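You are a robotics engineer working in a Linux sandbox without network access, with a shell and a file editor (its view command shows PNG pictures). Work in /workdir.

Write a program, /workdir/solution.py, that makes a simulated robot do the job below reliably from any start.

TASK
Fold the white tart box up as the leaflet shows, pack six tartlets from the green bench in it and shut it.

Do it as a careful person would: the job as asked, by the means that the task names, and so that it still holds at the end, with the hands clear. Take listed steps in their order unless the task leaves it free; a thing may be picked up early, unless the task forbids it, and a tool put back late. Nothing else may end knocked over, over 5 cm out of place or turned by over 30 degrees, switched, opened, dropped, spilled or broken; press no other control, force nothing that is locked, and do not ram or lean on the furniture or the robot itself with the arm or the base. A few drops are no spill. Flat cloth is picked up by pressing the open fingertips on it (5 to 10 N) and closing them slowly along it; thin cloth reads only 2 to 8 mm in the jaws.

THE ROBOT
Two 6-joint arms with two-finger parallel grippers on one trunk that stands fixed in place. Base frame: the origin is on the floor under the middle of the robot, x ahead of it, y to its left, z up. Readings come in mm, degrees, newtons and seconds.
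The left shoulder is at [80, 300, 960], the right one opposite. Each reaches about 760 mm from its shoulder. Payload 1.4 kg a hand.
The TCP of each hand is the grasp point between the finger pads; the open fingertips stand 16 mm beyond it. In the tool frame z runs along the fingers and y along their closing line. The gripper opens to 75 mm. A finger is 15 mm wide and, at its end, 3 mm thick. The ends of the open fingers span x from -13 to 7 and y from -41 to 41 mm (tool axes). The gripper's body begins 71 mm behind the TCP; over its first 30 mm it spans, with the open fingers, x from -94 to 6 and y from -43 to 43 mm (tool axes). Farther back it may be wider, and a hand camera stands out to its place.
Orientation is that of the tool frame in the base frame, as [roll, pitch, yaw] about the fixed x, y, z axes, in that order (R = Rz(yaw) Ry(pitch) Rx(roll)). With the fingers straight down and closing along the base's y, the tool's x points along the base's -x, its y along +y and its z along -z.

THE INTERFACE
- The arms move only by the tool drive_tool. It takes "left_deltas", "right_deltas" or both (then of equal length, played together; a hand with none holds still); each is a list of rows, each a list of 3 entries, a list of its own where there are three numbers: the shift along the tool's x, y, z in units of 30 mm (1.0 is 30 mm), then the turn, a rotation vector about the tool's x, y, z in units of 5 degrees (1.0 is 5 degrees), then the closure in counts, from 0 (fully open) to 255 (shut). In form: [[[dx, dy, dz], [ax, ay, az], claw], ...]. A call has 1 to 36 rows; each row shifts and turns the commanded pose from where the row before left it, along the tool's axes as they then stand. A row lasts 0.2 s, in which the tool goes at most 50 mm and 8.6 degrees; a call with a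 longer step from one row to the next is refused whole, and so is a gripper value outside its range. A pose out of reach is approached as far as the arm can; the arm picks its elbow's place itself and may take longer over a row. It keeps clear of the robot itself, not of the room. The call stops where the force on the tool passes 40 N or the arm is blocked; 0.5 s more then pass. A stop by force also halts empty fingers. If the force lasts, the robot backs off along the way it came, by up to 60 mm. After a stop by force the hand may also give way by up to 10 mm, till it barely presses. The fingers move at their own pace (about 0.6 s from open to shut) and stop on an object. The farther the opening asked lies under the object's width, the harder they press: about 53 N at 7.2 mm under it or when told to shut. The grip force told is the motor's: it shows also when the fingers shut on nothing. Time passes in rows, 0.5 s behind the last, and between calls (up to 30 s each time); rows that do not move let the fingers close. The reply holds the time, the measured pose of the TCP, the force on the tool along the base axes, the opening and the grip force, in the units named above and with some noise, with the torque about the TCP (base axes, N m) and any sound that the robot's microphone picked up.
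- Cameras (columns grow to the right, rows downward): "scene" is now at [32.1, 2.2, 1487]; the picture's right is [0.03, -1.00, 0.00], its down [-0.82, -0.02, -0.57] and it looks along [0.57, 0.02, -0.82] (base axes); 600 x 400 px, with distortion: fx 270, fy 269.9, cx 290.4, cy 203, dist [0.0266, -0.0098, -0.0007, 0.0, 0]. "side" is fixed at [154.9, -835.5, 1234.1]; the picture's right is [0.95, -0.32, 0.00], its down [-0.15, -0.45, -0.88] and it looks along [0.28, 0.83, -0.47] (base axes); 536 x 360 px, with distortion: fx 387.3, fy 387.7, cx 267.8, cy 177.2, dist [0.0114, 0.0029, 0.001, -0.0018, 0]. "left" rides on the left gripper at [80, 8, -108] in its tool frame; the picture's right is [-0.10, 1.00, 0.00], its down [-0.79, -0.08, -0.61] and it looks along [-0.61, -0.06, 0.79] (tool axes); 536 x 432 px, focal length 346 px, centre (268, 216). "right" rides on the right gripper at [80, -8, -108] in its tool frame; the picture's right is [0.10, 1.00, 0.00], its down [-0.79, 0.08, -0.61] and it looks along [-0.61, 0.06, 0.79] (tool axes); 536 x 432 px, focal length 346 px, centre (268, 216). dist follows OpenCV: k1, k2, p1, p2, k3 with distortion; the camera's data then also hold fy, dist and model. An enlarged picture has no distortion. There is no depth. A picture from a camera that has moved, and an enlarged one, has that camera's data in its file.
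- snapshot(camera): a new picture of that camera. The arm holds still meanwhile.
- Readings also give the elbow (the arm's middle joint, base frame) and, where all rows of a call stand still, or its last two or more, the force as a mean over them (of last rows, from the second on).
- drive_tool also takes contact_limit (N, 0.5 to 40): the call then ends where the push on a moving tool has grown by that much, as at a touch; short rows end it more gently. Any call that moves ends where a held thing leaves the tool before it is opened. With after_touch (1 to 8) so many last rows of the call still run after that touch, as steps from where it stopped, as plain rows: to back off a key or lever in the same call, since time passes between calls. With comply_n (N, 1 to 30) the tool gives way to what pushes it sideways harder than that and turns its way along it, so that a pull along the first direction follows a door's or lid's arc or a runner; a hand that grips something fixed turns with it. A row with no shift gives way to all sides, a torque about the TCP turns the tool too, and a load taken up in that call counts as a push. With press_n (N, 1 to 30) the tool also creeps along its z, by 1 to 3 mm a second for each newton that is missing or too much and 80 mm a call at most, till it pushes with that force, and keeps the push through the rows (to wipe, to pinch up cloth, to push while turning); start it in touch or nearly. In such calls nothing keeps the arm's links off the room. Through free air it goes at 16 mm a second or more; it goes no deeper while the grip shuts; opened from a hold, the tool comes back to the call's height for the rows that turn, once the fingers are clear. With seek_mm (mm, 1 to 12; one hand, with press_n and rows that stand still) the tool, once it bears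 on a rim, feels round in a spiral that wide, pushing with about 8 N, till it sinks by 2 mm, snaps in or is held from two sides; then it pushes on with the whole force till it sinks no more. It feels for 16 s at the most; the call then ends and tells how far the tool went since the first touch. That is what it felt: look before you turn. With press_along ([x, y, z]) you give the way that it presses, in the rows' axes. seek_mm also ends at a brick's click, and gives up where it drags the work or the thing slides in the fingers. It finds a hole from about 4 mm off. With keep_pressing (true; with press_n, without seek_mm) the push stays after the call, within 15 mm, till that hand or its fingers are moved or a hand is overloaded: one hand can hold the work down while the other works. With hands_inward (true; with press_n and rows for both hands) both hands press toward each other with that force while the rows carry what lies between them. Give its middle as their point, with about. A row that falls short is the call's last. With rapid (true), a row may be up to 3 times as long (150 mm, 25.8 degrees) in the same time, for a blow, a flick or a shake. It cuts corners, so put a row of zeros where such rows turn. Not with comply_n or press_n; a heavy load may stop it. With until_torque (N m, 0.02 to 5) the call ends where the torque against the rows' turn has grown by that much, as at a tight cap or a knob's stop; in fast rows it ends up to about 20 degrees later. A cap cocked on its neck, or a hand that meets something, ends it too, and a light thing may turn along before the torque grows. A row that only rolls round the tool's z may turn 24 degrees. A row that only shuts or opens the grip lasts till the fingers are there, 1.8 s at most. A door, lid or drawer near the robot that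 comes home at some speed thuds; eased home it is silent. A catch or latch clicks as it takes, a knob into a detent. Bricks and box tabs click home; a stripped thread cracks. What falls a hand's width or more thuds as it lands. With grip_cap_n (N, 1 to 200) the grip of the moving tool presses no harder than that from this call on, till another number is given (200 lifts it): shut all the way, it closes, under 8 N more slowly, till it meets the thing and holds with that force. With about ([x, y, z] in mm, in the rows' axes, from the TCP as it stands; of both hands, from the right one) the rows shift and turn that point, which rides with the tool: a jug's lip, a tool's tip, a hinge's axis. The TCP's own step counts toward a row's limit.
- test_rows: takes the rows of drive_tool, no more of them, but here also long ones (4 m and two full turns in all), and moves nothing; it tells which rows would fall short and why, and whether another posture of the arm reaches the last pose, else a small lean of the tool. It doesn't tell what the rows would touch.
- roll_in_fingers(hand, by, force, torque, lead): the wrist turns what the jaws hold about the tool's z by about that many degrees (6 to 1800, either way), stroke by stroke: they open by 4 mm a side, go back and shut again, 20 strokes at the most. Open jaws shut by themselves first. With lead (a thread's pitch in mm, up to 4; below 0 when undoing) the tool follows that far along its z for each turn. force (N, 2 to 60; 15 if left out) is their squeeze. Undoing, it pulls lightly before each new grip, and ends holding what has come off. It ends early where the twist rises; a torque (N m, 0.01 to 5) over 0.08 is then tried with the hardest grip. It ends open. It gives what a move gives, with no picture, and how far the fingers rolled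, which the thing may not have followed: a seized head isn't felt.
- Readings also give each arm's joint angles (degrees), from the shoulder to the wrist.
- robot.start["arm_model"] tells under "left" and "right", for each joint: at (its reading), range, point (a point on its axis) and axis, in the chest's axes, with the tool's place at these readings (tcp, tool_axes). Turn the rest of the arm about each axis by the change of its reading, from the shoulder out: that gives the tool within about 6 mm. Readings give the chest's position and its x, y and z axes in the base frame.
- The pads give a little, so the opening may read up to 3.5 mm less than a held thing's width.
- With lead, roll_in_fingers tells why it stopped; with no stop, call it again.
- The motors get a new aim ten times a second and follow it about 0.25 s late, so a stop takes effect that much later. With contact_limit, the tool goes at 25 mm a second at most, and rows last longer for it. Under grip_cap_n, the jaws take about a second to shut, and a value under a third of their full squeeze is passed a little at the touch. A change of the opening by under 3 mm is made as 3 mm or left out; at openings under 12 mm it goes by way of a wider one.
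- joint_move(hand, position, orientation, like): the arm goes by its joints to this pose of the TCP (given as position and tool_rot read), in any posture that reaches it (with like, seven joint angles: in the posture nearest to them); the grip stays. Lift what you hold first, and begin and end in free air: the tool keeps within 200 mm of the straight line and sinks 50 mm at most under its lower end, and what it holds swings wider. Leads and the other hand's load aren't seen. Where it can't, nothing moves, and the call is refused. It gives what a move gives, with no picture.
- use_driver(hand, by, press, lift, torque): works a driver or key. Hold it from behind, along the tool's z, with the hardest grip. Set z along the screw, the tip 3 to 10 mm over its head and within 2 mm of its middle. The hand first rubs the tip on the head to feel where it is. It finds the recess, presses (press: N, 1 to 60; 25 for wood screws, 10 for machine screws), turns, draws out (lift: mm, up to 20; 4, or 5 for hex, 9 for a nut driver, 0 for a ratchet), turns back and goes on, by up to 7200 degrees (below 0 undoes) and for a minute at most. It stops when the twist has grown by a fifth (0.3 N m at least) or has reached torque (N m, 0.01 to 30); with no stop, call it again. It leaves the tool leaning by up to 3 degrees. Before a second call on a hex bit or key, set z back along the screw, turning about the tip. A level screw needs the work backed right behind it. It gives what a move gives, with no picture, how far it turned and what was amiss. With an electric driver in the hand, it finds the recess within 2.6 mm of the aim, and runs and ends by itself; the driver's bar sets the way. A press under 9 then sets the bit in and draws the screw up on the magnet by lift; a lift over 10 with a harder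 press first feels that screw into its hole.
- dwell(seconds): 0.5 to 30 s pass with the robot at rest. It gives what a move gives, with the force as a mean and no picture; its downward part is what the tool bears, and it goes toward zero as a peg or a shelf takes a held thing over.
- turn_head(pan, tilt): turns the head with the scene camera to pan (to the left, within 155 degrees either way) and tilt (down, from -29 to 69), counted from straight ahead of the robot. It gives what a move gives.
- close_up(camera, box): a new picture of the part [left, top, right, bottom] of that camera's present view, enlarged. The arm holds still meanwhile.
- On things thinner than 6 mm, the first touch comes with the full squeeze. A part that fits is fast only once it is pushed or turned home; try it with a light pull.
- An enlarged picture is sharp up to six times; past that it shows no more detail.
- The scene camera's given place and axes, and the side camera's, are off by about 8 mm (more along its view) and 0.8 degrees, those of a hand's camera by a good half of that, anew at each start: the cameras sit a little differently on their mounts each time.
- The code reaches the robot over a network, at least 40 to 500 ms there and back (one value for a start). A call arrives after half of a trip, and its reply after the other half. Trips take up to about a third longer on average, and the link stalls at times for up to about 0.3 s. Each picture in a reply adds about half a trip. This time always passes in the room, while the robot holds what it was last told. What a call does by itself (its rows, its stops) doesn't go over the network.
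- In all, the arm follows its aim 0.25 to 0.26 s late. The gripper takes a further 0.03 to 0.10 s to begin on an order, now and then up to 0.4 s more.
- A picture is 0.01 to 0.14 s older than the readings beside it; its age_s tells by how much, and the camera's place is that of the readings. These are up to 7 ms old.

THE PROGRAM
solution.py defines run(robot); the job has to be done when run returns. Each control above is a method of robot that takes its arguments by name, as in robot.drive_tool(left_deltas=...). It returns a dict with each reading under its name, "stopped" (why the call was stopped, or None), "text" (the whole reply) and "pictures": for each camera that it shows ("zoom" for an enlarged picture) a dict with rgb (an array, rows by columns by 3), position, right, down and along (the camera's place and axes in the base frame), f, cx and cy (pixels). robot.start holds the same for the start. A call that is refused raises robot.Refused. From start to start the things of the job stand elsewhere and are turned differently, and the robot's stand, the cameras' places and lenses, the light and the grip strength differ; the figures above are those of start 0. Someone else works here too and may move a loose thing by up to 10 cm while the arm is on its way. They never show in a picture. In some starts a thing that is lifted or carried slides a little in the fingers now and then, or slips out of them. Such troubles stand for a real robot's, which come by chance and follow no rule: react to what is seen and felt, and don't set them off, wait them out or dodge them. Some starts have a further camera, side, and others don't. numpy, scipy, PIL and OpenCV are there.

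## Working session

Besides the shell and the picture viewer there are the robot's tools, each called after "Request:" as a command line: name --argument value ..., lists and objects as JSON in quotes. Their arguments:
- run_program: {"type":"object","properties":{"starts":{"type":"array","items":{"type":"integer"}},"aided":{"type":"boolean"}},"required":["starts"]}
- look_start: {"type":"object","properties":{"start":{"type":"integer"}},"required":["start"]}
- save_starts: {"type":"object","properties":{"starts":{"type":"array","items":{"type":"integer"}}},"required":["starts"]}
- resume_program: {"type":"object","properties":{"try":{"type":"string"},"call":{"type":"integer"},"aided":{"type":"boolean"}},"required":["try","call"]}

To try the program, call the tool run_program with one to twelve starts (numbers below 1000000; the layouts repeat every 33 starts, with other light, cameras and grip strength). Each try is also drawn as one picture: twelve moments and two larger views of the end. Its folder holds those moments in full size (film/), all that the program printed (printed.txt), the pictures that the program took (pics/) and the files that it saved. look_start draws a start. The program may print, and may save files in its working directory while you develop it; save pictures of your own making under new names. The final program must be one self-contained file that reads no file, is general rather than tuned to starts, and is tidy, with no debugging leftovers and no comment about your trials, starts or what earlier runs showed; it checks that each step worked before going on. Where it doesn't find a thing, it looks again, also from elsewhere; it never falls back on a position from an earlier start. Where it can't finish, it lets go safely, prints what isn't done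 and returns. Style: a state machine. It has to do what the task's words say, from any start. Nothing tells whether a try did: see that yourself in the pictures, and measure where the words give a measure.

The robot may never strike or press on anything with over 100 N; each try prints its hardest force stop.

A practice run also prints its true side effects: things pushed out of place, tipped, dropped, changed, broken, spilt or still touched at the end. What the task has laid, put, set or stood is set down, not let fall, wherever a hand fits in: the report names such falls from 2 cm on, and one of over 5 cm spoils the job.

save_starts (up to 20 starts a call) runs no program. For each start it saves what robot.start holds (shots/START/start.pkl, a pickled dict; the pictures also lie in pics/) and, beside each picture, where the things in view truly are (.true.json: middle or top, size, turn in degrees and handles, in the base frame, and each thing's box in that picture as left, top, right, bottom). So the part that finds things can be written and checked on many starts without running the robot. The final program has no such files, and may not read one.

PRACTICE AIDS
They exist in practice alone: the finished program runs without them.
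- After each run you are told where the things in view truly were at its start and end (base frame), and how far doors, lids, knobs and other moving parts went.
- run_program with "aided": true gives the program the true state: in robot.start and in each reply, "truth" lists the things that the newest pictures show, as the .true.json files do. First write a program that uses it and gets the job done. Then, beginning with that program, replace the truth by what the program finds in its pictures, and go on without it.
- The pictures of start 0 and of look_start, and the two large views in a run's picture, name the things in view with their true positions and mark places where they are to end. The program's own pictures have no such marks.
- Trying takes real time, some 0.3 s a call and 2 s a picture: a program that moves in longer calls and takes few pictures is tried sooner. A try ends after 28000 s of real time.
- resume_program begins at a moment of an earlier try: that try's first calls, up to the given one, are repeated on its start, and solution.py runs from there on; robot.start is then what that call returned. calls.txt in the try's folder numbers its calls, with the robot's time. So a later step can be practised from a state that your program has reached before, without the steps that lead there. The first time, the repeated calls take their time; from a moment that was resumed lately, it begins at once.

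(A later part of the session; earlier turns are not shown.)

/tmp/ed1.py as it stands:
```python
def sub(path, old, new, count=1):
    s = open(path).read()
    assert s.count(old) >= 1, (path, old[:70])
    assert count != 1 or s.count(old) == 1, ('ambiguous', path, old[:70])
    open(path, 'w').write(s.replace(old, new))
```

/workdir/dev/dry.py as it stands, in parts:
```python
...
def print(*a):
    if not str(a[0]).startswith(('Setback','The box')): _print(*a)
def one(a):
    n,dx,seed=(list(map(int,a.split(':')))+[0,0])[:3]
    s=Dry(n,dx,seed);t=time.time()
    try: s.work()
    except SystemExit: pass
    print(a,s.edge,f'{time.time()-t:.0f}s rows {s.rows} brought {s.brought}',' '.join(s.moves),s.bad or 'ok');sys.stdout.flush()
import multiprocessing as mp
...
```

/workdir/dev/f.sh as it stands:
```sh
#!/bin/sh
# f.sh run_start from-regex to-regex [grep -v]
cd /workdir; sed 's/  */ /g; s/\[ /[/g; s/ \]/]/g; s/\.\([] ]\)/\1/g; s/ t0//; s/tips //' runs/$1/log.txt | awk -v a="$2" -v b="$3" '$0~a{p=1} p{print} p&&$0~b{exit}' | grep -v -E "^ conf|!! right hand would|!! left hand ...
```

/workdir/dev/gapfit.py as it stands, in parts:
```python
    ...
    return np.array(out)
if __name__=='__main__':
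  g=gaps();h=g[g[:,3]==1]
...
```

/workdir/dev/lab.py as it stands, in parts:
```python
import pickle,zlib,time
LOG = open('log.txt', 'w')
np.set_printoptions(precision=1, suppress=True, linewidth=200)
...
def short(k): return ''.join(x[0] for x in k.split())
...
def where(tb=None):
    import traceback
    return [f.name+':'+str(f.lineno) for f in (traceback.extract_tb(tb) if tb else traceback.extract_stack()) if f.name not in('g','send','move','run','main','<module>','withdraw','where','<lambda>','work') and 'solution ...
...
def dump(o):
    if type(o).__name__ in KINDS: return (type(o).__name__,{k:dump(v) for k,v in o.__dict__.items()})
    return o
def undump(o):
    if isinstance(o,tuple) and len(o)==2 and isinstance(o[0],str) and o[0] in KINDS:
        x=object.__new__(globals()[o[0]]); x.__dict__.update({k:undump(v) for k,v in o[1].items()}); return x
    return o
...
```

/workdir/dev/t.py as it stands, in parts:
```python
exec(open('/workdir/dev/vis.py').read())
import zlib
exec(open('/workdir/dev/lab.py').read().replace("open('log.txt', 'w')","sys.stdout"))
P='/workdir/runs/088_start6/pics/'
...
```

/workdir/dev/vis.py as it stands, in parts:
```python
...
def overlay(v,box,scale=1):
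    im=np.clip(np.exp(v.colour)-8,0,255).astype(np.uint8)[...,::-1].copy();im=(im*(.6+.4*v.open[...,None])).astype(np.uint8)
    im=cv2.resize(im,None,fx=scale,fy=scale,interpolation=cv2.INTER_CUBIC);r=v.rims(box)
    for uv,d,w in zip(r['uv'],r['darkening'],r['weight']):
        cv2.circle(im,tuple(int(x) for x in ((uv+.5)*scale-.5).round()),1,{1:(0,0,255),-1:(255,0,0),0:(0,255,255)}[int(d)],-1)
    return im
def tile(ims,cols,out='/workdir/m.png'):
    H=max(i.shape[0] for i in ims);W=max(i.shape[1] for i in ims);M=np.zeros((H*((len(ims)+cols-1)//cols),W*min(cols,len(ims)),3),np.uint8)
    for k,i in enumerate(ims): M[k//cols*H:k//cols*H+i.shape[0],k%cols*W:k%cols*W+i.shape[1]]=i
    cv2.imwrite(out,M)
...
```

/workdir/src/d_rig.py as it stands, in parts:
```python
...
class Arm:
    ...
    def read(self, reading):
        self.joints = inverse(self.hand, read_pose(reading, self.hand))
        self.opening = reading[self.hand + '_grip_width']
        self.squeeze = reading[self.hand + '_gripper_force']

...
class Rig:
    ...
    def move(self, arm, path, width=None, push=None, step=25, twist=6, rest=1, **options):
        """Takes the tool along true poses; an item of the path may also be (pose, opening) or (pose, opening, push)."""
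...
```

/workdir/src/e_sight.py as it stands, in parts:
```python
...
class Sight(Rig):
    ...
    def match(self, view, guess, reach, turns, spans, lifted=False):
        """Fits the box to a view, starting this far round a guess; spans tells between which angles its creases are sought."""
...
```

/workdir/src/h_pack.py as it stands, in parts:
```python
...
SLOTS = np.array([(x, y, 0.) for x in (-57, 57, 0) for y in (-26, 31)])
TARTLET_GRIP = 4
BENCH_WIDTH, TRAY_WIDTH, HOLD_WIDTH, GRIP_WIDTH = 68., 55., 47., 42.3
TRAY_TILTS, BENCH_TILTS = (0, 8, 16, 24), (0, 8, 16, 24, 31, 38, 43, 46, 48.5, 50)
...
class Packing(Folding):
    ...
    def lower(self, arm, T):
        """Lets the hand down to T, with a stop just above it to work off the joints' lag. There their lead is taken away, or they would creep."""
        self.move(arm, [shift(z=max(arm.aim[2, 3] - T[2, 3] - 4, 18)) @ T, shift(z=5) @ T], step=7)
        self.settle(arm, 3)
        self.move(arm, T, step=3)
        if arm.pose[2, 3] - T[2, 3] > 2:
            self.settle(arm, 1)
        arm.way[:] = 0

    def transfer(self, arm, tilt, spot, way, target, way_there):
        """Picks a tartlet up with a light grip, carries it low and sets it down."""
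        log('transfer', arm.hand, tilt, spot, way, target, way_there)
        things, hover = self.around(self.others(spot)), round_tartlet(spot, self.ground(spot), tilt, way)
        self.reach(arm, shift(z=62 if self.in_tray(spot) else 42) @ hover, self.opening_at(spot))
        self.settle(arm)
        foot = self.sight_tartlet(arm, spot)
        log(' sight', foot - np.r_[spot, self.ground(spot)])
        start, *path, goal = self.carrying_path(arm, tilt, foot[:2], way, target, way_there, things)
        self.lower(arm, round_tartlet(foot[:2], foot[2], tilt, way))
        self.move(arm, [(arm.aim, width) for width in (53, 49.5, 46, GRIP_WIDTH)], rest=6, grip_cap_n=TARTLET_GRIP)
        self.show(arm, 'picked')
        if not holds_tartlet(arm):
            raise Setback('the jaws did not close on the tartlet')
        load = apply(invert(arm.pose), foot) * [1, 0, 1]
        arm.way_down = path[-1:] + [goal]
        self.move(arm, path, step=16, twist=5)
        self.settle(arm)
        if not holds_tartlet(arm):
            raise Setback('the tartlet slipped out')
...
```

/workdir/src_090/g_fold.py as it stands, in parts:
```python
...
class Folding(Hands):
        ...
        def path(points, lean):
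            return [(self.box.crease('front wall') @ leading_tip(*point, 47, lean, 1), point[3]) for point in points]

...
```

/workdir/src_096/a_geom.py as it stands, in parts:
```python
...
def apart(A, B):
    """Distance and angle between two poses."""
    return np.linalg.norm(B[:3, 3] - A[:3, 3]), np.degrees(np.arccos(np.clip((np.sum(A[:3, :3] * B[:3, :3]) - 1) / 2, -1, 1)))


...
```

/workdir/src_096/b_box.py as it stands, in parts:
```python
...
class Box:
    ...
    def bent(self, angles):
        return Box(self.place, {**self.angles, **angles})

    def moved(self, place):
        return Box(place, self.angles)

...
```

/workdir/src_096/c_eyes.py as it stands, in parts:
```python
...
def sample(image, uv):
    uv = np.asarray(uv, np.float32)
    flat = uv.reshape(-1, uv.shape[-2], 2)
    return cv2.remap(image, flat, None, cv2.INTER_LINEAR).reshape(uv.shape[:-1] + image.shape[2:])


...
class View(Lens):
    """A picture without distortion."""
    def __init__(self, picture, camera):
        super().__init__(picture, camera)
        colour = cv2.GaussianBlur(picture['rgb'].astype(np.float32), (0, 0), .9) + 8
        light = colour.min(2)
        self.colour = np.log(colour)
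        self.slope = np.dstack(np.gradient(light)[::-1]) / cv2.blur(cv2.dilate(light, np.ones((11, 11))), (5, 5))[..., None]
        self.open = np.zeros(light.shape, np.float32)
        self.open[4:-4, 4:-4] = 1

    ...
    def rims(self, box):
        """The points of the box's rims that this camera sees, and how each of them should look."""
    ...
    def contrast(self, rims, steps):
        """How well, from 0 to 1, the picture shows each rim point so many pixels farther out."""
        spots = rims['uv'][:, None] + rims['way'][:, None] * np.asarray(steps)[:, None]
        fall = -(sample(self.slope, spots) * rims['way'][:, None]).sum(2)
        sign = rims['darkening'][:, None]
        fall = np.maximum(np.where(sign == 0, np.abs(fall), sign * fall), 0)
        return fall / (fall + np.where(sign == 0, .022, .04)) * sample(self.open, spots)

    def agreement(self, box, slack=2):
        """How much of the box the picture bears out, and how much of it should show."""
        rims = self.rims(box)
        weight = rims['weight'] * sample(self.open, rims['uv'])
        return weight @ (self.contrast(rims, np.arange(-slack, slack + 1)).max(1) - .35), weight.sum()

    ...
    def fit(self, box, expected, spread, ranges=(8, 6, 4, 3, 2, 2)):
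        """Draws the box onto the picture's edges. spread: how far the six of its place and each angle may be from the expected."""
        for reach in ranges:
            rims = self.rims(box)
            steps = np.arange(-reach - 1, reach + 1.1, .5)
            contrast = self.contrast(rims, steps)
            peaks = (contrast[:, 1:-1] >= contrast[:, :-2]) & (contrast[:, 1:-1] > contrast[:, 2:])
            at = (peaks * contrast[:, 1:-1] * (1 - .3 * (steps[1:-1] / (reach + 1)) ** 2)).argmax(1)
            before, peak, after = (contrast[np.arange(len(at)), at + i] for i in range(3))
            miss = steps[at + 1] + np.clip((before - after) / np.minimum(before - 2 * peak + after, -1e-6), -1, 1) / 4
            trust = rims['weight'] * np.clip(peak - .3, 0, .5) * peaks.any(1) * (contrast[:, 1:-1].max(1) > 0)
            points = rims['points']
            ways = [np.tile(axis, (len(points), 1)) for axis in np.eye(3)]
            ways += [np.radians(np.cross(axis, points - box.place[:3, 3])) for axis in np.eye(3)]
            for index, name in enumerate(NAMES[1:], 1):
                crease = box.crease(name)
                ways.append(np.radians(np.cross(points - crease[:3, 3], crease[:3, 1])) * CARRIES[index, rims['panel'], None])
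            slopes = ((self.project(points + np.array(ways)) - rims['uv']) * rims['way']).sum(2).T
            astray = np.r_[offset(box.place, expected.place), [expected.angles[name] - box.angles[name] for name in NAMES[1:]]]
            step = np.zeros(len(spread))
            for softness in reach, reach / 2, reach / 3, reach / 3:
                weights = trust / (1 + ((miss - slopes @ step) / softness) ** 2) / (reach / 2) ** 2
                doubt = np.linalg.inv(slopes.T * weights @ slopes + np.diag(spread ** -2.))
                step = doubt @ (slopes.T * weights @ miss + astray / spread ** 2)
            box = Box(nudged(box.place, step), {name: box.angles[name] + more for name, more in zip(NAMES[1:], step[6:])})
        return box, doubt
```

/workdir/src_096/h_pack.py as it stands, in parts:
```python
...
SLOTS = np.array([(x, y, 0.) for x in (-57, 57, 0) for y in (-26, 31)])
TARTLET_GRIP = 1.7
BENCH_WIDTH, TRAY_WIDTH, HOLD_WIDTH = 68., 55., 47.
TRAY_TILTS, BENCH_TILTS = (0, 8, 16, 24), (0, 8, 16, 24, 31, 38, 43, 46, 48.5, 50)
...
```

View /workdir/m.png

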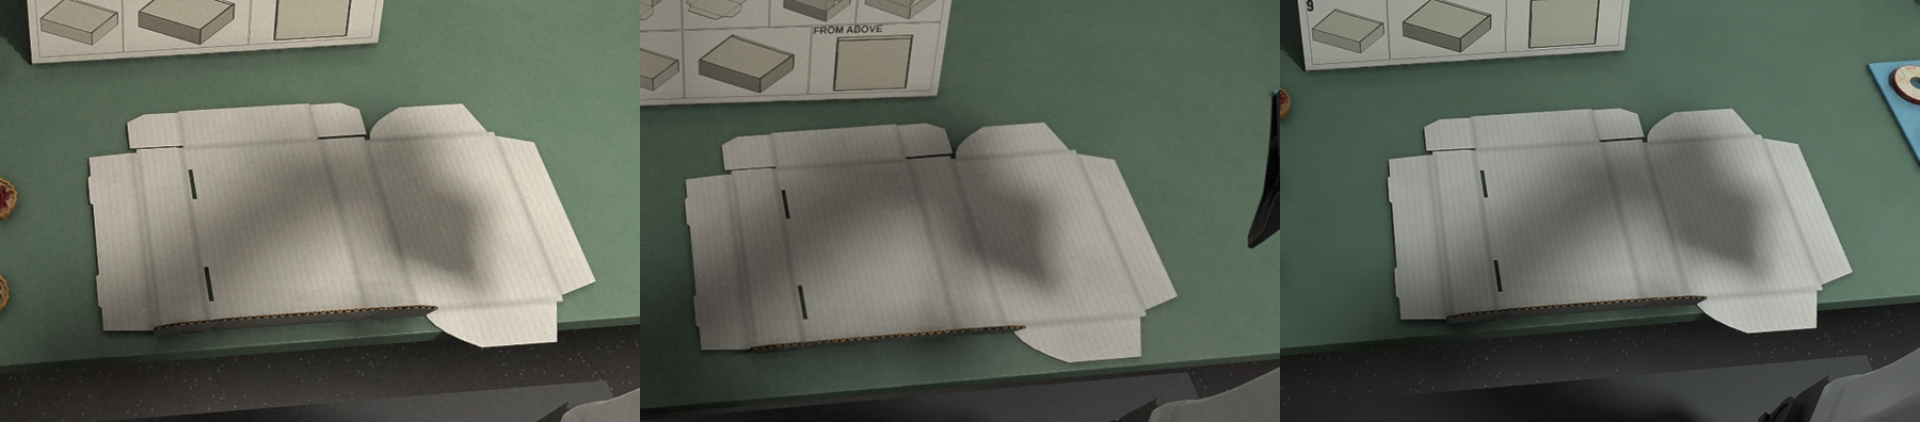

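```bash
cd /workdir; cat /tmp/ed1.py; ls runs | cut -c1-3 | uniq -c | tail -14; cat > dev/relook.py <<'E'
# offline re-evaluation of saved looks: relook.py run-prefixes
exec(open('/workdir/dev/vis.py').read())
exec(open('/workdir/dev/lab.py').read().replace("open('log.txt', 'w')","sys.stdout"))
import os
def load(L):
    p=dict(L['pic']);p['rgb']=cv2.imdecode(p['rgb'],1);v=View(p,L['camera']);v.open=np.unpackbits(L['open'])[:v.open.size].reshape(v.open.shape).astype(np.float32)
    s=object.__new__(Sight);s.box,s.before,s.unsure=undump(L['guess']),undump(L['before']),L['unsure'];s.fixed=()
    return s,v,undump(L['truth'])
def looks(*prefixes):
    for pre in prefixes:
        for d in sorted(glob.glob(f'/workdir/runs/{pre}*')):
            if os.path.exists(d+'/looks.pkl'):
                for L in pickle.load(open(d+'/looks.pkl','rb')): yield d[14:],L
def redo(L):
    s,v,T=load(L);lifted=L['lifted'] is True;states=[b for b in (s.box,s.before) if b]
    spans={n:(min(b.angles[n] for b in states)-15,max(b.angles[n] for b in states)+22) for n in s.unsure}
    return s,v,T,max((s.match(v,g,28,(-4,0,4),spans,lifted) for g in states),key=lambda f:f[0])
def one(x):
    d,L=x;s,v,T,(a,sh,b)=redo(L);old=undump(L['found'])
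    return d,L['n'],a/(sh+10),apart(T.place,b.place)[0],apart(T.place,old.place)[0],[(short(k),round(b.angles[k]),round(old.angles[k]),round(T.angles[k])) for k in s.unsure]
if __name__=='__main__' and len(sys.argv)>1:
    import multiprocessing;cv2.setNumThreads(1)
    todo=[(d,L) for d,L in looks(*sys.argv[1:]) if L['lifted']!='confirm' and L['unsure'] and L['truth'] is not None and apart(undump(L['truth']).place,undump(L['guess']).place)[0]<40]
    with multiprocessing.Pool(2) as P: res=P.map(one,todo)
    pickle.dump(res,open('/tmp/relook.pkl','wb'));by={}
    for d,n,a,e,eo,angles in res:
        for k,x,o,t in angles: by.setdefault(k,[]).append((abs(x-t),abs(o-t)))
        bad=[z for z in angles if abs(z[1]-z[3])>(8,15)[z[0] in('wt','iw')]]
        if bad or a<.26: print(d,n,f'{a:.2f} {e:.0f}',bad)
    for k,v in by.items(): v=np.array(v);print(k,len(v),'mean new/old',v.mean(0),'>8',(v>8).sum(0))
    print('agreement',np.percentile([r[2] for r in res],[0,5,50,95])*100)
E
python3 - <<'E'
exec(open('/tmp/ed1.py').read())
sub('/workdir/src/c_eyes.py',"""        self.open = np.zeros(light.shape, np.float32)
""","""        greenness = self.colour @ np.float32([-.5, 1, -.5])
        self.green = np.clip((greenness - np.percentile(greenness, 93)) / .06 + 2, 0, 1)
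        self.open = np.zeros(light.shape, np.float32)
""")
sub('/workdir/src/c_eyes.py',"""        return fall / (fall + np.where(sign == 0, .022, .04)) * sample(self.open, spots)
""","""        fall *= 1 - sample(self.green, spots - 2 * rims['way'][:, None] * sign[..., None])
        return fall / (fall + np.where(sign == 0, .022, .04)) * sample(self.open, spots)
""")
E
time OMP_NUM_THREADS=1 python3 dev/relook.py 097
```

```text
def sub(path, old, new, count=1):
    s = open(path).read()
    assert s.count(old) >= 1, (path, old[:70])
    assert count != 1 or s.count(old) == 1, ('ambiguous', path, old[:70])
    open(path, 'w').write(s.replace(old, new))
      1 085
      1 086
      1 087
      1 088
      1 089
      8 090
      1 091
      1 092
      1 093
      1 094
      8 095
     10 096
     12 097
      6 098
097_start14 320 0.37 1 [('wt', 68, 68, 84)]
097_start15 163 0.29 1 [('ns', 72, 44, 85)]
097_start15 175 0.29 1 [('ns', 70, 23, 85)]
097_start15 187 0.29 1 [('ns', 57, 23, 85)]
097_start15 199 0.29 0 [('ns', 56, 22, 85)]
097_start15 216 0.31 1 [('ns', 45, 56, 85)]
097_start2 346 0.40 0 [('wt', 65, 65, 81)]
097_start7 319 0.40 2 [('wt', 63, 63, 84)]
097_start8 308 0.41 1 [('wt', 66, 66, 82)]
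ns 55 mean new/old [ 2.9 12. ] >8 [ 5 18]
nfe 25 mean new/old [0.3 4.8] >8 [0 7]
nbe 24 mean new/old [0.5 3.4] >8 [0 4]
fs 25 mean new/old [0.8 0.8] >8 [0 0]
ffe 12 mean new/old [0.7 0.7] >8 [0 0]
fbe 11 mean new/old [0.8 0.8] >8 [0 0]
iw 17 mean new/old [3.1 3.1] >8 [0 0]
fw 10 mean new/old [0.7 0.7] >8 [0 0]
wt 5 mean new/old [16.2 16.2] >8 [5 5]
bw 5 mean new/old [0.8 0.8] >8 [0 0]
nw 5 mean new/old [3.2 3.2] >8 [0 0]
f 5 mean new/old [0.4 0.4] >8 [0 0]
agreement [28.  29.5 39.4 45.5]
real	1m3.041s
user	1m56.425s
sys	0m1.103s
```

```bash
cd /workdir; OMP_NUM_THREADS=1 python3 dev/relook.py 096 095 090 | tail -40; cat > /tmp/v2.py <<'E'
import sys;sys.argv=sys.argv[:1]
exec(open('/workdir/dev/relook.py').read())
for run,n in (('097_start15',135),('097_start15',187),('097_start16',233),('097_start17',183)):
    for d,L in looks(run):
        if L['n']==n:
            s,v,T=load(L);b=undump(L['found']);T=T.moved(b.place)
            print(d,[(a,round(v.agreement(T.bent({'near side':a}))[0],1)) for a in range(0,110,6)])
r=[]
for d,L in looks('097','096'):
    if L['truth'] is None: continue
    s,v,T=load(L);b=undump(L['found']);a,sh=v.agreement(b);v.green*=0;a0,_=v.agreement(b);r.append((a/(sh+10),a0/(sh+10),d,L['n']))
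x=np.array([q[:2] for q in r]);print(len(r),np.percentile(x[:,0]-x[:,1],[0,1,5,25,50,100])*100);print([(round(q[0],2),round(q[1],2),*q[2:]) for q in sorted(r,key=lambda q:q[0]-q[1])[:60:3]])
E
python3 /tmp/v2.py
```

```text
095_start10 413 0.35 1 [('wt', 29, 32, 56), ('iw', 79, 78, 38)]
095_start10 449 0.36 0 [('wt', 29, 27, 56), ('iw', 78, 81, 41)]
095_start10 513 0.35 1 [('wt', 27, 27, 56), ('iw', 84, 83, 41)]
095_start10 587 0.39 1 [('wt', 73, 73, 89)]
095_start11 853 0.23 3 [('bw', 102, 51, 49), ('l', 94, 47, 49), ('f', 88, 52, 49)]
095_start11 875 0.01 19 [('bw', 99, 100, 86), ('l', 52, 50, 76), ('f', 60, 60, 49)]
095_start11 877 0.01 18 [('bw', 98, 93, 86), ('l', 53, 57, 76), ('f', 60, 59, 49)]
095_start11 879 0.01 19 [('bw', 99, 93, 86), ('l', 52, 58, 77), ('f', 60, 60, 49)]
095_start11 886 0.25 3 []
095_start11 887 0.19 3 []
095_start11 888 0.23 2 [('bw', 60, 96, 51), ('l', 40, 70, 51), ('f', 60, 50, 49)]
095_start11 889 0.18 3 []
095_start11 890 0.25 2 [('l', 42, 80, 51), ('f', 60, 57, 49)]
095_start2 117 0.31 0 [('ns', 40, 40, 56)]
095_start2 343 0.40 1 [('wt', 26, 26, 53), ('iw', 73, 73, 40)]
095_start2 420 0.40 0 [('wt', 33, 33, 54), ('iw', 66, 66, 40)]
095_start9 406 0.40 1 [('wt', 33, 32, 55), ('iw', 73, 75, 43)]
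095_start9 458 0.40 1 [('wt', 29, 33, 55), ('iw', 75, 74, 43)]
095_start9 522 0.40 1 [('wt', 28, 28, 55), ('iw', 75, 75, 42)]
095_start9 599 0.39 1 [('wt', 29, 28, 55), ('iw', 80, 79, 43)]
095_start9 664 0.38 2 [('wt', 29, 29, 55), ('iw', 77, 77, 43)]
090_start5 370 0.38 2 [('wt', 44, 44, 82)]
090_start7 272 0.41 2 [('wt', 66, 66, 82)]
090_start8 636 0.26 1 []
090_start8 702 0.26 0 []
090_start9 330 0.36 2 [('fw', 49, 52, 90), ('iw', 21, 48, 83)]
ns 130 mean new/old [0.6 0.6] >8 [1 1]
nfe 53 mean new/old [0.6 0.6] >8 [0 0]
nbe 48 mean new/old [0.8 0.8] >8 [0 0]
fs 113 mean new/old [0.7 0.7] >8 [1 1]
ffe 52 mean new/old [0.7 0.8] >8 [0 0]
fbe 47 mean new/old [0.8 0.8] >8 [0 0]
iw 92 mean new/old [9.1 8.8] >8 [24 24]
fw 66 mean new/old [3.7 2.4] >8 [3 2]
wt 46 mean new/old [18.8 19.1] >8 [37 37]
bw 231 mean new/old [3.5 3.8] >8 [18 22]
nw 19 mean new/old [3.4 3.4] >8 [1 1]
f 222 mean new/old [8.  7.4] >8 [69 65]
l 211 mean new/old [6.1 5.6] >8 [37 33]
agreement [ 0.6 23.7 37.9 45.5]
097_start15 [(0, np.float64(56.2)), (6, np.float64(55.4)), (12, np.float64(55.3)), (18, np.float64(55.8)), (24, np.float64(56.2)), (30, np.float64(56.6)), (36, np.float64(59.3)), (42, np.float64(57.1)), (48, np.float64(57.1)), (54, np.float64(57.3)), (60, np.float64(57.6)), (66, np.float64(59.2)), (72, np.float64(64.5)), (78, np.float64(65.9)), (84, np.float64(72.3)), (90, np.float64(50.4)), (96, np.float64(52.5)), (102, np.float64(52.8)), (108, np.float64(53.3))]
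097_start15 [(0, np.float64(56.0)), (6, np.float64(55.8)), (12, np.float64(55.5)), (18, np.float64(55.4)), (24, np.float64(55.6)), (30, np.float64(55.3)), (36, np.float64(57.2)), (42, np.float64(57.5)), (48, np.float64(57.6)), (54, np.float64(58.5)), (60, np.float64(58.6)), (66, np.float64(65.3)), (72, np.float64(61.6)), (78, np.float64(58.1)), (84, np.float64(81.9)), (90, np.float64(62.1)), (96, np.float64(56.6)), (102, np.float64(57.2)), (108, np.float64(58.0))]
097_start16 [(0, np.float64(50.7)), (6, np.float64(50.7)), (12, np.float64(50.9)), (18, np.float64(51.3)), (24, np.float64(51.6)), (30, np.float64(52.0)), (36, np.float64(52.9)), (42, np.float64(53.7)), (48, np.float64(54.0)), (54, np.float64(54.8)), (60, np.float64(54.8)), (66, np.float64(55.2)), (72, np.float64(59.2)), (78, np.float64(61.6)), (84, np.float64(50.9)), (90, np.float64(44.7)), (96, np.float64(45.1)), (102, np.float64(45.6)), (108, np.float64(46.3))]
097_start17 [(0, np.float64(58.3)), (6, np.float64(57.7)), (12, np.float64(57.5)), (18, np.float64(57.2)), (24, np.float64(57.3)), (30, np.float64(59.0)), (36, np.float64(59.4)), (42, np.float64(58.9)), (48, np.float64(59.1)), (54, np.float64(58.6)), (60, np.float64(59.1)), (66, np.float64(62.1)), (72, np.float64(64.8)), (78, np.float64(73.4)), (84, np.float64(68.7)), (90, np.float64(51.8)), (96, np.float64(51.8)), (102, np.float64(52.2)), (108, np.float64(52.8))]
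1220 [-44.6 -12.1  -1.7  -0.4  -0.1   0. ]
[(np.float64(-0.29), np.float64(0.16), '096_start2', 493), (np.float64(-0.19), np.float64(0.17), '096_start5', 319), (np.float64(-0.09), np.float64(0.16), '096_start2', 495), (np.float64(0.26), np.float64(0.39), '097_start16', 235), (np.float64(0.28), np.float64(0.4), '097_start15', 175), (np.float64(0.3), np.float64(0.42), '097_start15', 232), (np.float64(0.28), np.float64(0.4), '097_start15', 199), (np.float64(0.31), np.float64(0.42), '097_start17', 247), (np.float64(0.3), np.float64(0.4), '097_start15', 216), (np.float64(0.33), np.float64(0.41), '097_start17', 199), (np.float64(0.33), np.float64(0.39), '097_start15', 190), (np.float64(0.33), np.float64(0.39), '097_start15', 178), (np.float64(0.31), np.float64(0.35), '097_start14', 269), (np.float64(0.25), np.float64(0.28), '097_start14', 235), (np.float64(0.15), np.float64(0.18), '096_start2', 505), (np.float64(0.33), np.float64(0.36), '097_start17', 234), (np.float64(0.27), np.float64(0.29), '096_start10', 219), (np.float64(0.37), np.float64(0.39), '097_start15', 166), (np.float64(0.13), np.float64(0.15), '096_start2', 530), (np.float64(0.33), np.float64(0.35), '096_start10', 153)]
```

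```bash
cd /workdir; cat > /tmp/v2.py <<'E'
import sys;sys.argv=sys.argv[:1]
exec(open('/workdir/dev/relook.py').read())
ims=[];st={}
for d,L in looks('097','096'):
    s,v,T=load(L);g=v.colour@np.float32([-.5,1,-.5]);st.setdefault(d,[]).append(np.percentile(g,[20,50,93,99]))
    if (d,L['n']) in (('096_start2',493),('096_start5',319),('097_start14',235),('096_start10',219)):
        im=overlay(v,undump(L['found']));ims+=[im,(v.green[...,None]*[255,255,255]).astype(np.uint8)];print(d,st[d][-1]*100)
for d,x in st.items(): x=np.array(x)*100;print(d,x.min(0),np.median(x,0),x.max(0))
tile(ims,4)
E
python3 /tmp/v2.py
```

```text
097_start14 [-1.7 -0.4 15.1 16.6]
096_start10 [ 2.6  4.2 19.3 20.9]
096_start2 [ 1.7  3.1  8.9 19.3]
096_start5 [-1.9 -0.7 14.5 16.2]
097_start0 [-0.7  0.1 12.7 16.8] [ 0.2  1.6 16.7 17.3] [ 1.2  1.8 16.8 17.4]
097_start1 [ 0.5  1.3 16.3 17.2] [ 0.5  1.3 16.3 17.2] [ 0.5  1.3 16.3 17.3]
097_start14 [-2.4 -1.  14.  15.6] [ 0.7  1.9 16.  16.8] [ 1.  12.7 16.3 17.2]
097_start15 [ 0.   1.9 17.4 18.6] [ 1.6  2.5 17.8 18.6] [ 2.   2.8 17.9 18.7]
097_start16 [ 1.7  2.4 17.3 18.3] [ 2.   2.7 17.4 18.3] [ 2.   3.4 17.7 18.6]
097_start17 [ 1.6  3.  18.3 19.1] [ 2.7  3.4 18.5 19.2] [ 2.9  3.7 18.7 19.3]
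097_start18 [ 0.1  0.9 15.3 16.4] [ 0.1  0.9 15.4 16.5] [ 0.1  0.9 15.4 16.5]
097_start19 [ 0.8  1.1 16.3 17. ] [ 0.8  1.1 16.3 17. ] [ 0.8  1.1 16.4 17. ]
097_start2 [ 1.1  2.5 14.2 19.3] [ 2.3  3.8 19.  20.2] [ 3.3  5.7 19.3 20.4]
097_start6 [-2.  -0.7 14.1 16.3] [-0.3  0.8 16.1 17. ] [ 0.3  3.4 16.4 17.2]
097_start7 [-3.2 -2.  12.6 14.7] [-1.8 -0.5 14.5 15.3] [-1.1  0.2 14.6 15.5]
097_start8 [-0.1  0.5 13.4 17.2] [ 1.4  2.  17.2 17.8] [ 1.9  5.  17.3 18. ]
096_start10 [ 2.6  4.1 18.5 20. ] [ 4.3  8.2 19.8 21. ] [ 4.8 17.2 20.1 21.3]
096_start11 [ 0.7  1.9 16.7 18.6] [ 2.3  3.2 18.1 19. ] [ 3.5 16.3 18.7 19.7]
096_start12 [-2.2 -1.  14.2 15.6] [-0.2  2.2 15.4 16.3] [ 0.6 13.  15.9 16.7]
096_start13 [ 1.2  2.6 16.8 19.7] [ 2.6  3.9 19.4 20.5] [ 3.8 16.8 19.8 20.7]
096_start2 [ 0.7  2.5  8.9 19.1] [ 1.8  3.2 18.5 19.9] [ 2.8  4.  19.2 20.3]
096_start3 [-1.6 -0.6  7.4 15.7] [-0.3  0.7 15.6 16.5] [ 0.8 13.8 16.2 17.2]
096_start4 [-1.7 -0.7 10.3 16. ] [ 0.1  0.8 16.1 16.8] [ 0.8 14.4 16.4 17.2]
096_start5 [-1.9 -0.7 14.4 15.8] [-0.3  0.6 15.3 16.3] [ 1.1 13.3 15.9 16.8]
096_start8 [-0.3  0.5 11.8 17.2] [ 1.6  3.2 17.2 17.9] [ 2.2 15.  17.4 18.1]
096_start9 [ 1.2  2.3 16.  19.2] [ 2.7  3.9 19.  19.7] [ 3.7 16.9 19.2 19.9]
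```

View /workdir/m.png

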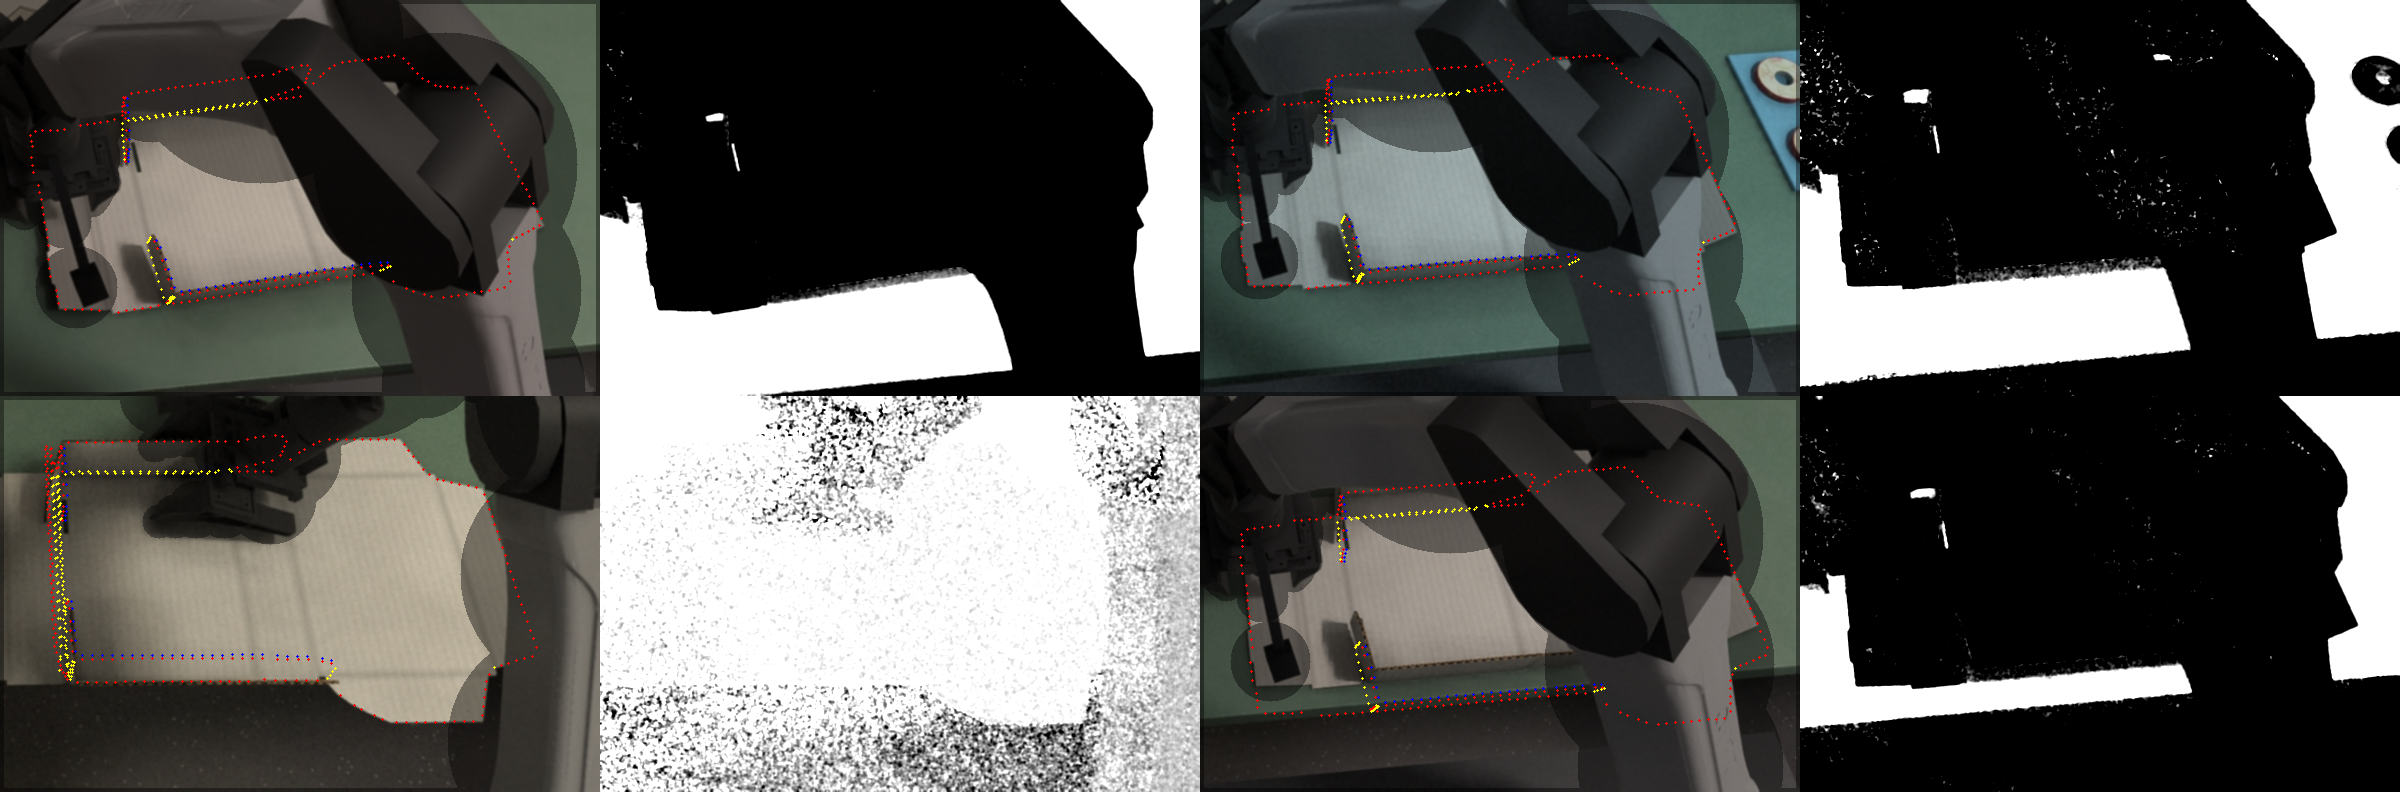

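```bash
cd /workdir; python3 - <<'E'
exec(open('/tmp/ed1.py').read())
f='/workdir/src/c_eyes.py'
sub(f,"""        self.green = np.clip((greenness - np.percentile(greenness, 93)) / .06 + 2, 0, 1)
""","""        self.neutral = np.clip((np.percentile(greenness, 20) + .14 - greenness) / .045, 0, 1).astype(np.float32)
""")
sub(f,"""        fall *= 1 - sample(self.green, spots - 2 * rims['way'][:, None] * sign[..., None])
""","")
sub(f,"""    def agreement(self, box, slack=2):
""","""    def card_contrast(self, rims, steps):
        \"\"\"The same, but an edge whose light side is green is the bench's own.\"\"\"
        spots = rims['uv'][:, None] + rims['way'][:, None] * (steps - 2 * rims['darkening'][:, None])[..., None]
        return self.contrast(rims, steps) * sample(self.neutral, spots)

    def agreement(self, box, slack=2):
""")
sub(f,"weight @ (self.contrast(rims,","weight @ (self.card_contrast(rims,")
sub(f,"            contrast = self.contrast(rims, steps)","            contrast = self.card_contrast(rims, steps)")
f='/workdir/src/h_pack.py'
sub(f,"TARTLET_GRIP = 4\n","TARTLET_GRIP = 1.7\n")
sub(f,"47., 42.3","47., 41.5")
sub(f,"""        self.move(arm, [(arm.aim, width) for width in (53, 49.5, 46, GRIP_WIDTH)], rest=6, grip_cap_n=TARTLET_GRIP)
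""","""        self.move(arm, arm.aim, width=GRIP_WIDTH, rest=11, grip_cap_n=TARTLET_GRIP, yielding=True)
""")
sub(f,"""        arm.way[:] = 0
""","""        arm.way[:] = 0
        self.move(arm, arm.aim, rest=0)
""")
E
OMP_NUM_THREADS=1 python3 dev/relook.py 097 096 | tail -32; grep -n "TARTLET_GRIP\|grip_cap" dev/dry.py; W=170 dev/f.sh 097_start0 "folding the inner wall" "XXXX"; cat runs/098_start2/log.txt
```

```text
096_start8 778 0.28 1 [('l', 62, 62, 52), ('f', 81, 81, 90)]
096_start8 802 0.28 1 [('f', 73, 72, 90)]
096_start8 821 0.34 1 [('f', 102, 102, 89)]
096_start8 846 0.27 1 [('f', 80, 80, 89)]
096_start8 931 0.34 1 [('f', 73, 73, 89)]
096_start8 991 0.25 1 [('f', 70, 70, 90)]
096_start8 992 0.27 1 [('f', 74, 91, 90)]
096_start8 1017 0.37 1 [('f', 103, 103, 90)]
096_start8 1042 0.25 0 []
096_start8 1043 0.26 0 []
096_start8 1067 0.15 22 [('bw', 94, 96, 69), ('l', 75, 65, 58), ('f', 48, 46, 89)]
096_start8 1068 0.16 19 [('bw', 91, 109, 69), ('l', 70, 70, 58), ('f', 47, 56, 89)]
096_start8 1070 0.17 16 [('bw', 90, 98, 70), ('l', 39, 31, 58), ('f', 68, 91, 89)]
096_start8 1072 0.15 17 [('bw', 92, 93, 71), ('l', 40, 37, 58), ('f', 65, 91, 89)]
096_start8 1075 0.22 18 [('bw', 95, 95, 72), ('l', 36, 36, 58)]
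096_start8 1076 0.22 17 [('bw', 94, 94, 73), ('l', 38, 38, 58)]
096_start8 1078 0.22 17 [('bw', 95, 74, 74), ('l', 38, 59, 58)]
096_start9 382 0.44 2 [('wt', 68, 68, 84)]
ns 107 mean new/old [2.7 6.4] >8 [ 6 18]
nfe 46 mean new/old [1.  2.9] >8 [1 7]
nbe 44 mean new/old [1.2 2.2] >8 [1 4]
fs 71 mean new/old [0.8 0.8] >8 [1 1]
ffe 33 mean new/old [0.7 0.7] >8 [0 0]
fbe 31 mean new/old [0.8 0.8] >8 [0 0]
iw 56 mean new/old [3.7 4.2] >8 [3 4]
fw 33 mean new/old [3.7 2.9] >8 [2 1]
wt 18 mean new/old [19.4 22.2] >8 [16 16]
bw 180 mean new/old [3.4 3.5] >8 [12 14]
nw 14 mean new/old [3.5 3.5] >8 [1 1]
f 180 mean new/old [8.9 7.6] >8 [65 57]
l 166 mean new/old [6.1 5.4] >8 [29 24]
agreement [ 8.5 24.6 36.9 45.2]
19:        if k.get('grip_cap_n')==TARTLET_GRIP: s.hold=43;arm.squeeze=3
20:        if k.get('grip_cap_n')==15: s.hold=50
21:        if k.get('grip_cap_n')==200: s.hold=2.2
22:        if k.get('grip_cap_n')==5: s.clicks=2
@233 folding the inner wall t=480/508
roll 21
 > hold r [-126 4 10] [-52 4 1] err [3 4 0] F [-3 3 20] w 74.7 g 0 box[367 -204] y178 
 look241 0.40 [369 -210] 177 e [1 -0 0] 
 > up l [43 -106 45] [44 -87 73] err [-3 -2 4] F [5 -8 3] w 34.0 g 0 box[367 -204] y178 fw=67 wt=7 iw=47
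 > roll l [42 -81 40] [43 -50 73] err [-3 5 8] F [-0 -3 -2] w 46.2 g 0 box[367 -204] y178 fw=90 wt=8 iw=51
 > roll l [41 -79 39] [41 -39 62] err [-5 7 10] F [5 -9 5] w 46.2 g 1 box[367 -204] y178 fw=91 wt=14 iw=68
 > roll l [40 -78 35] [40 -34 47] err [-6 9 4] F [5 -10 4] w 46.2 g 0 box[367 -204] y178 fw=90 wt=13 iw=91
 > roll l [40 -81 34] [40 -37 36] err [-6 8 4] F [5 -10 3] w 43.3 g 0 box[367 -204] y178 fw=89 wt=12 iw=108
 > pinch l [40 -76 35] [40 -67 36] err [-6 2 4] F [-5 5 -2] w 9.6 g 40 box[367 -204] y178 fw=91 wt=47 iw=125
@264 squeezed t=531/564
 > press r [-87 -76 51] err [0 -0 -3] F [2 0 20] w 0.0 g 40 box[366 -204] y178 fw=91 wt=56 iw=122
 share right 0.8
 > pressed r [-87 -76 50] err [0 -0 -4] F [2 0 21] w 0.0 g 41 box[366 -204] y178 t1 fw=91 wt=56 iw=122
 > eased l [39 -78 35] [39 -65 36] err [-6 2 4] F [-2 0 -1] w 12.9 g 3 box[366 -204] y178 fw=90 wt=60 iw=107
 !! stopped in row 5 (left hand): the held thing left the tool; the commanded pose is now the measured one
 !! stopped in row 1 (left hand): the held thing left the tool; the commanded pose is now the measured one
 !! stopped in row 2 (left hand): the held thing left the tool; the commanded pose is now the measured one
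 > pressed r [-86 -75 46] err [1 1 -8] F [3 1 28] w 0.0 g 41 box[366 -204] y178 fw=90 wt=70 iw=110
 !! heard: click, click
 > eased l [40 -80 11] [40 -68 10] err [-4 -0 2] F [1 -2 3] w 12.6 g 0 box[366 -204] y178 fw=90 wt=85 iw=96
 !! right hand out of reach, approached as far as the arm can: row 5 (row 5: the arm would meet the other arm; short by 28.0 mm and 3.0 degrees)
SETBACK a row fell short ['park:948', 'reach:939', 'travel:801'] box[366 -204] y178 fw=89 wt=84 iw=95
 !! left hand out of reach, approached as far as the arm can: row 1 (row 1: the arm would meet the other arm; short by 46.0 mm and 3.0 degrees)
 !! right hand out of reach, approached as far as the arm can: row 1 (row 1: the arm would meet the other arm; short by 36.0 mm and 1.0 degrees)
SETBACK a row fell short ['park:948', 'reach:939', 'travel:801'] box[366 -204] y178 fw=89 wt=84 iw=95
SETBACK there is no clear way for the hand ['park:948', 'reach:939', 'travel:802'] box[366 -204] y178 fw=89 wt=84 iw=95
SETBACK there is no clear way for the hand ['park:948', 'reach:939', 'travel:802'] box[366 -204] y178 fw=89 wt=84 iw=95
SETBACK there is no clear way for the hand ['park:948', 'reach:939', 'travel:802'] box[366 -204] y178 fw=89 wt=84 iw=95
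SETBACK there is no clear way for the hand ['park:948', 'reach:939', 'travel:802'] box[366 -204] y178 fw=89 wt=84 iw=95
FAILED SystemExit('patience') ['trouble:2277']
blank [448. -72.] 165.0 [ 38.7 -24.3  -8.3  -2.3   1.1  -7.9] 15.7
FAILED Setback('the flat box is not to be seen') ['survey:2169', 'find_blank:984']
```

```bash
cd /workdir; ls runs/097_start0 runs/097_start0/film; tail -22 runs/097_start0/calls.txt | cut -c1-260; W=170 dev/f.sh 097_start18 "finding the box" "XXXX" | head -30; W=170 dev/f.sh 097_start2 "^blank" "finding the box" | head
```

```text
runs/097_start0:
calls.txt
film
film.png
log.txt
looks.pkl
marks.pkl
pics
printed.txt
settle.txt
solution.py

runs/097_start0/film:
00_0s.png
01_24s.png
02_51s.png
03_80s.png
04_108s.png
05_137s.png
06_181s.png
07_229s.png
08_294s.png
09_392s.png
10_493s.png
11_579s.png
277 548.5 s drive_tool
278 550.4 s drive_tool
279 551.4 s drive_tool
280 552.7 s drive_tool
281 554.5 s drive_tool
282 555.4 s drive_tool
283 556.5 s drive_tool
284 557.5 s drive_tool
285 559.5 s drive_tool
286 559.7 s test_rows
287 561.2 s drive_tool
288 562.9 s drive_tool
289 565.5 s drive_tool
290 566.6 s drive_tool
291 568.3 s drive_tool
292 569.8 s drive_tool
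293 571.7 s drive_tool
294 573.4 s drive_tool
295 574.3 s drive_tool
296 575.4 s drive_tool
297 577.5 s drive_tool
298 578.9 s drive_tool
@83 finding the box and the tartlets t=162/187
transfer right 31 [592.4 -8.7] 28.7 [444 174] 51.0
 sight [11.7 5.2 3.1]
 !! stopped in row 6 (right hand): the held thing left the tool; the commanded pose is now the measured one
SETBACK stopped in row 6 (right hand): the held thing left the tool; the commanded pose is now the measured one ['make_room:1932', 'transfer:1890'] box[440 -259] y184 
 look98 0.47 [429 -257] 184 e [0 0 -0] 
transfer right 31 [592.6 -10.7] 28.5 [444 174] 51.0
 sight [10.9 5.9 2.8]
 !! stopped in row 10 (right hand): the held thing left the tool; the commanded pose is now the measured one
SETBACK stopped in row 10 (right hand): the held thing left the tool; the commanded pose is now the measured one ['make_room:1932', 'transfer:1890'] box[440 -259] y184 
 look114 0.47 [429 -257] 184 e [0 0 -0] 
transfer right 31 [593.4 -10.9] 28.5 [444 174] 51.0
 sight [14.1 6.4 0.2]
SETBACK a pose is out of reach ['make_room:1932', 'transfer:1889', 'lower:1873'] box[440 -259] y184 
 look123 0.47 [429 -257] 184 e [0 -0 -0] 
transfer right 31 [593.4 -10.9] 28.5 [444 174] 51.0
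 sight [14.6 7 0.4]
SETBACK a pose is out of reach ['make_room:1932', 'transfer:1889', 'lower:1873'] box[440 -259] y184 
 look132 0.47 [429 -257] 184 e [0 0 -0] 
transfer right 31 [593.6 -10.9] 28.4 [444 174] 51.0
 sight [14.5 7 0.3]
SETBACK a pose is out of reach ['make_room:1932', 'transfer:1889', 'lower:1873'] box[440 -259] y184 
 look141 0.47 [429 -257] 184 e [0 -0 -0] 
transfer right 31 [593.4 -10.9] 28.5 [444 174] 51.0
 sight [14.6 6.6 0.2]
SETBACK a pose is out of reach ['make_room:1932', 'transfer:1889', 'lower:1873'] box[440 -259] y184 
FAILED SystemExit('patience') ['trouble:2277']
blank [492 -104] 156.0 [2.8 -1.3 -5.2 -0.4 0 -1.3] 44.9
 look83 0.45 [490 -104] 154 e [-0 0 0] 
@84 finding the box and the tartlets t=153/181
```

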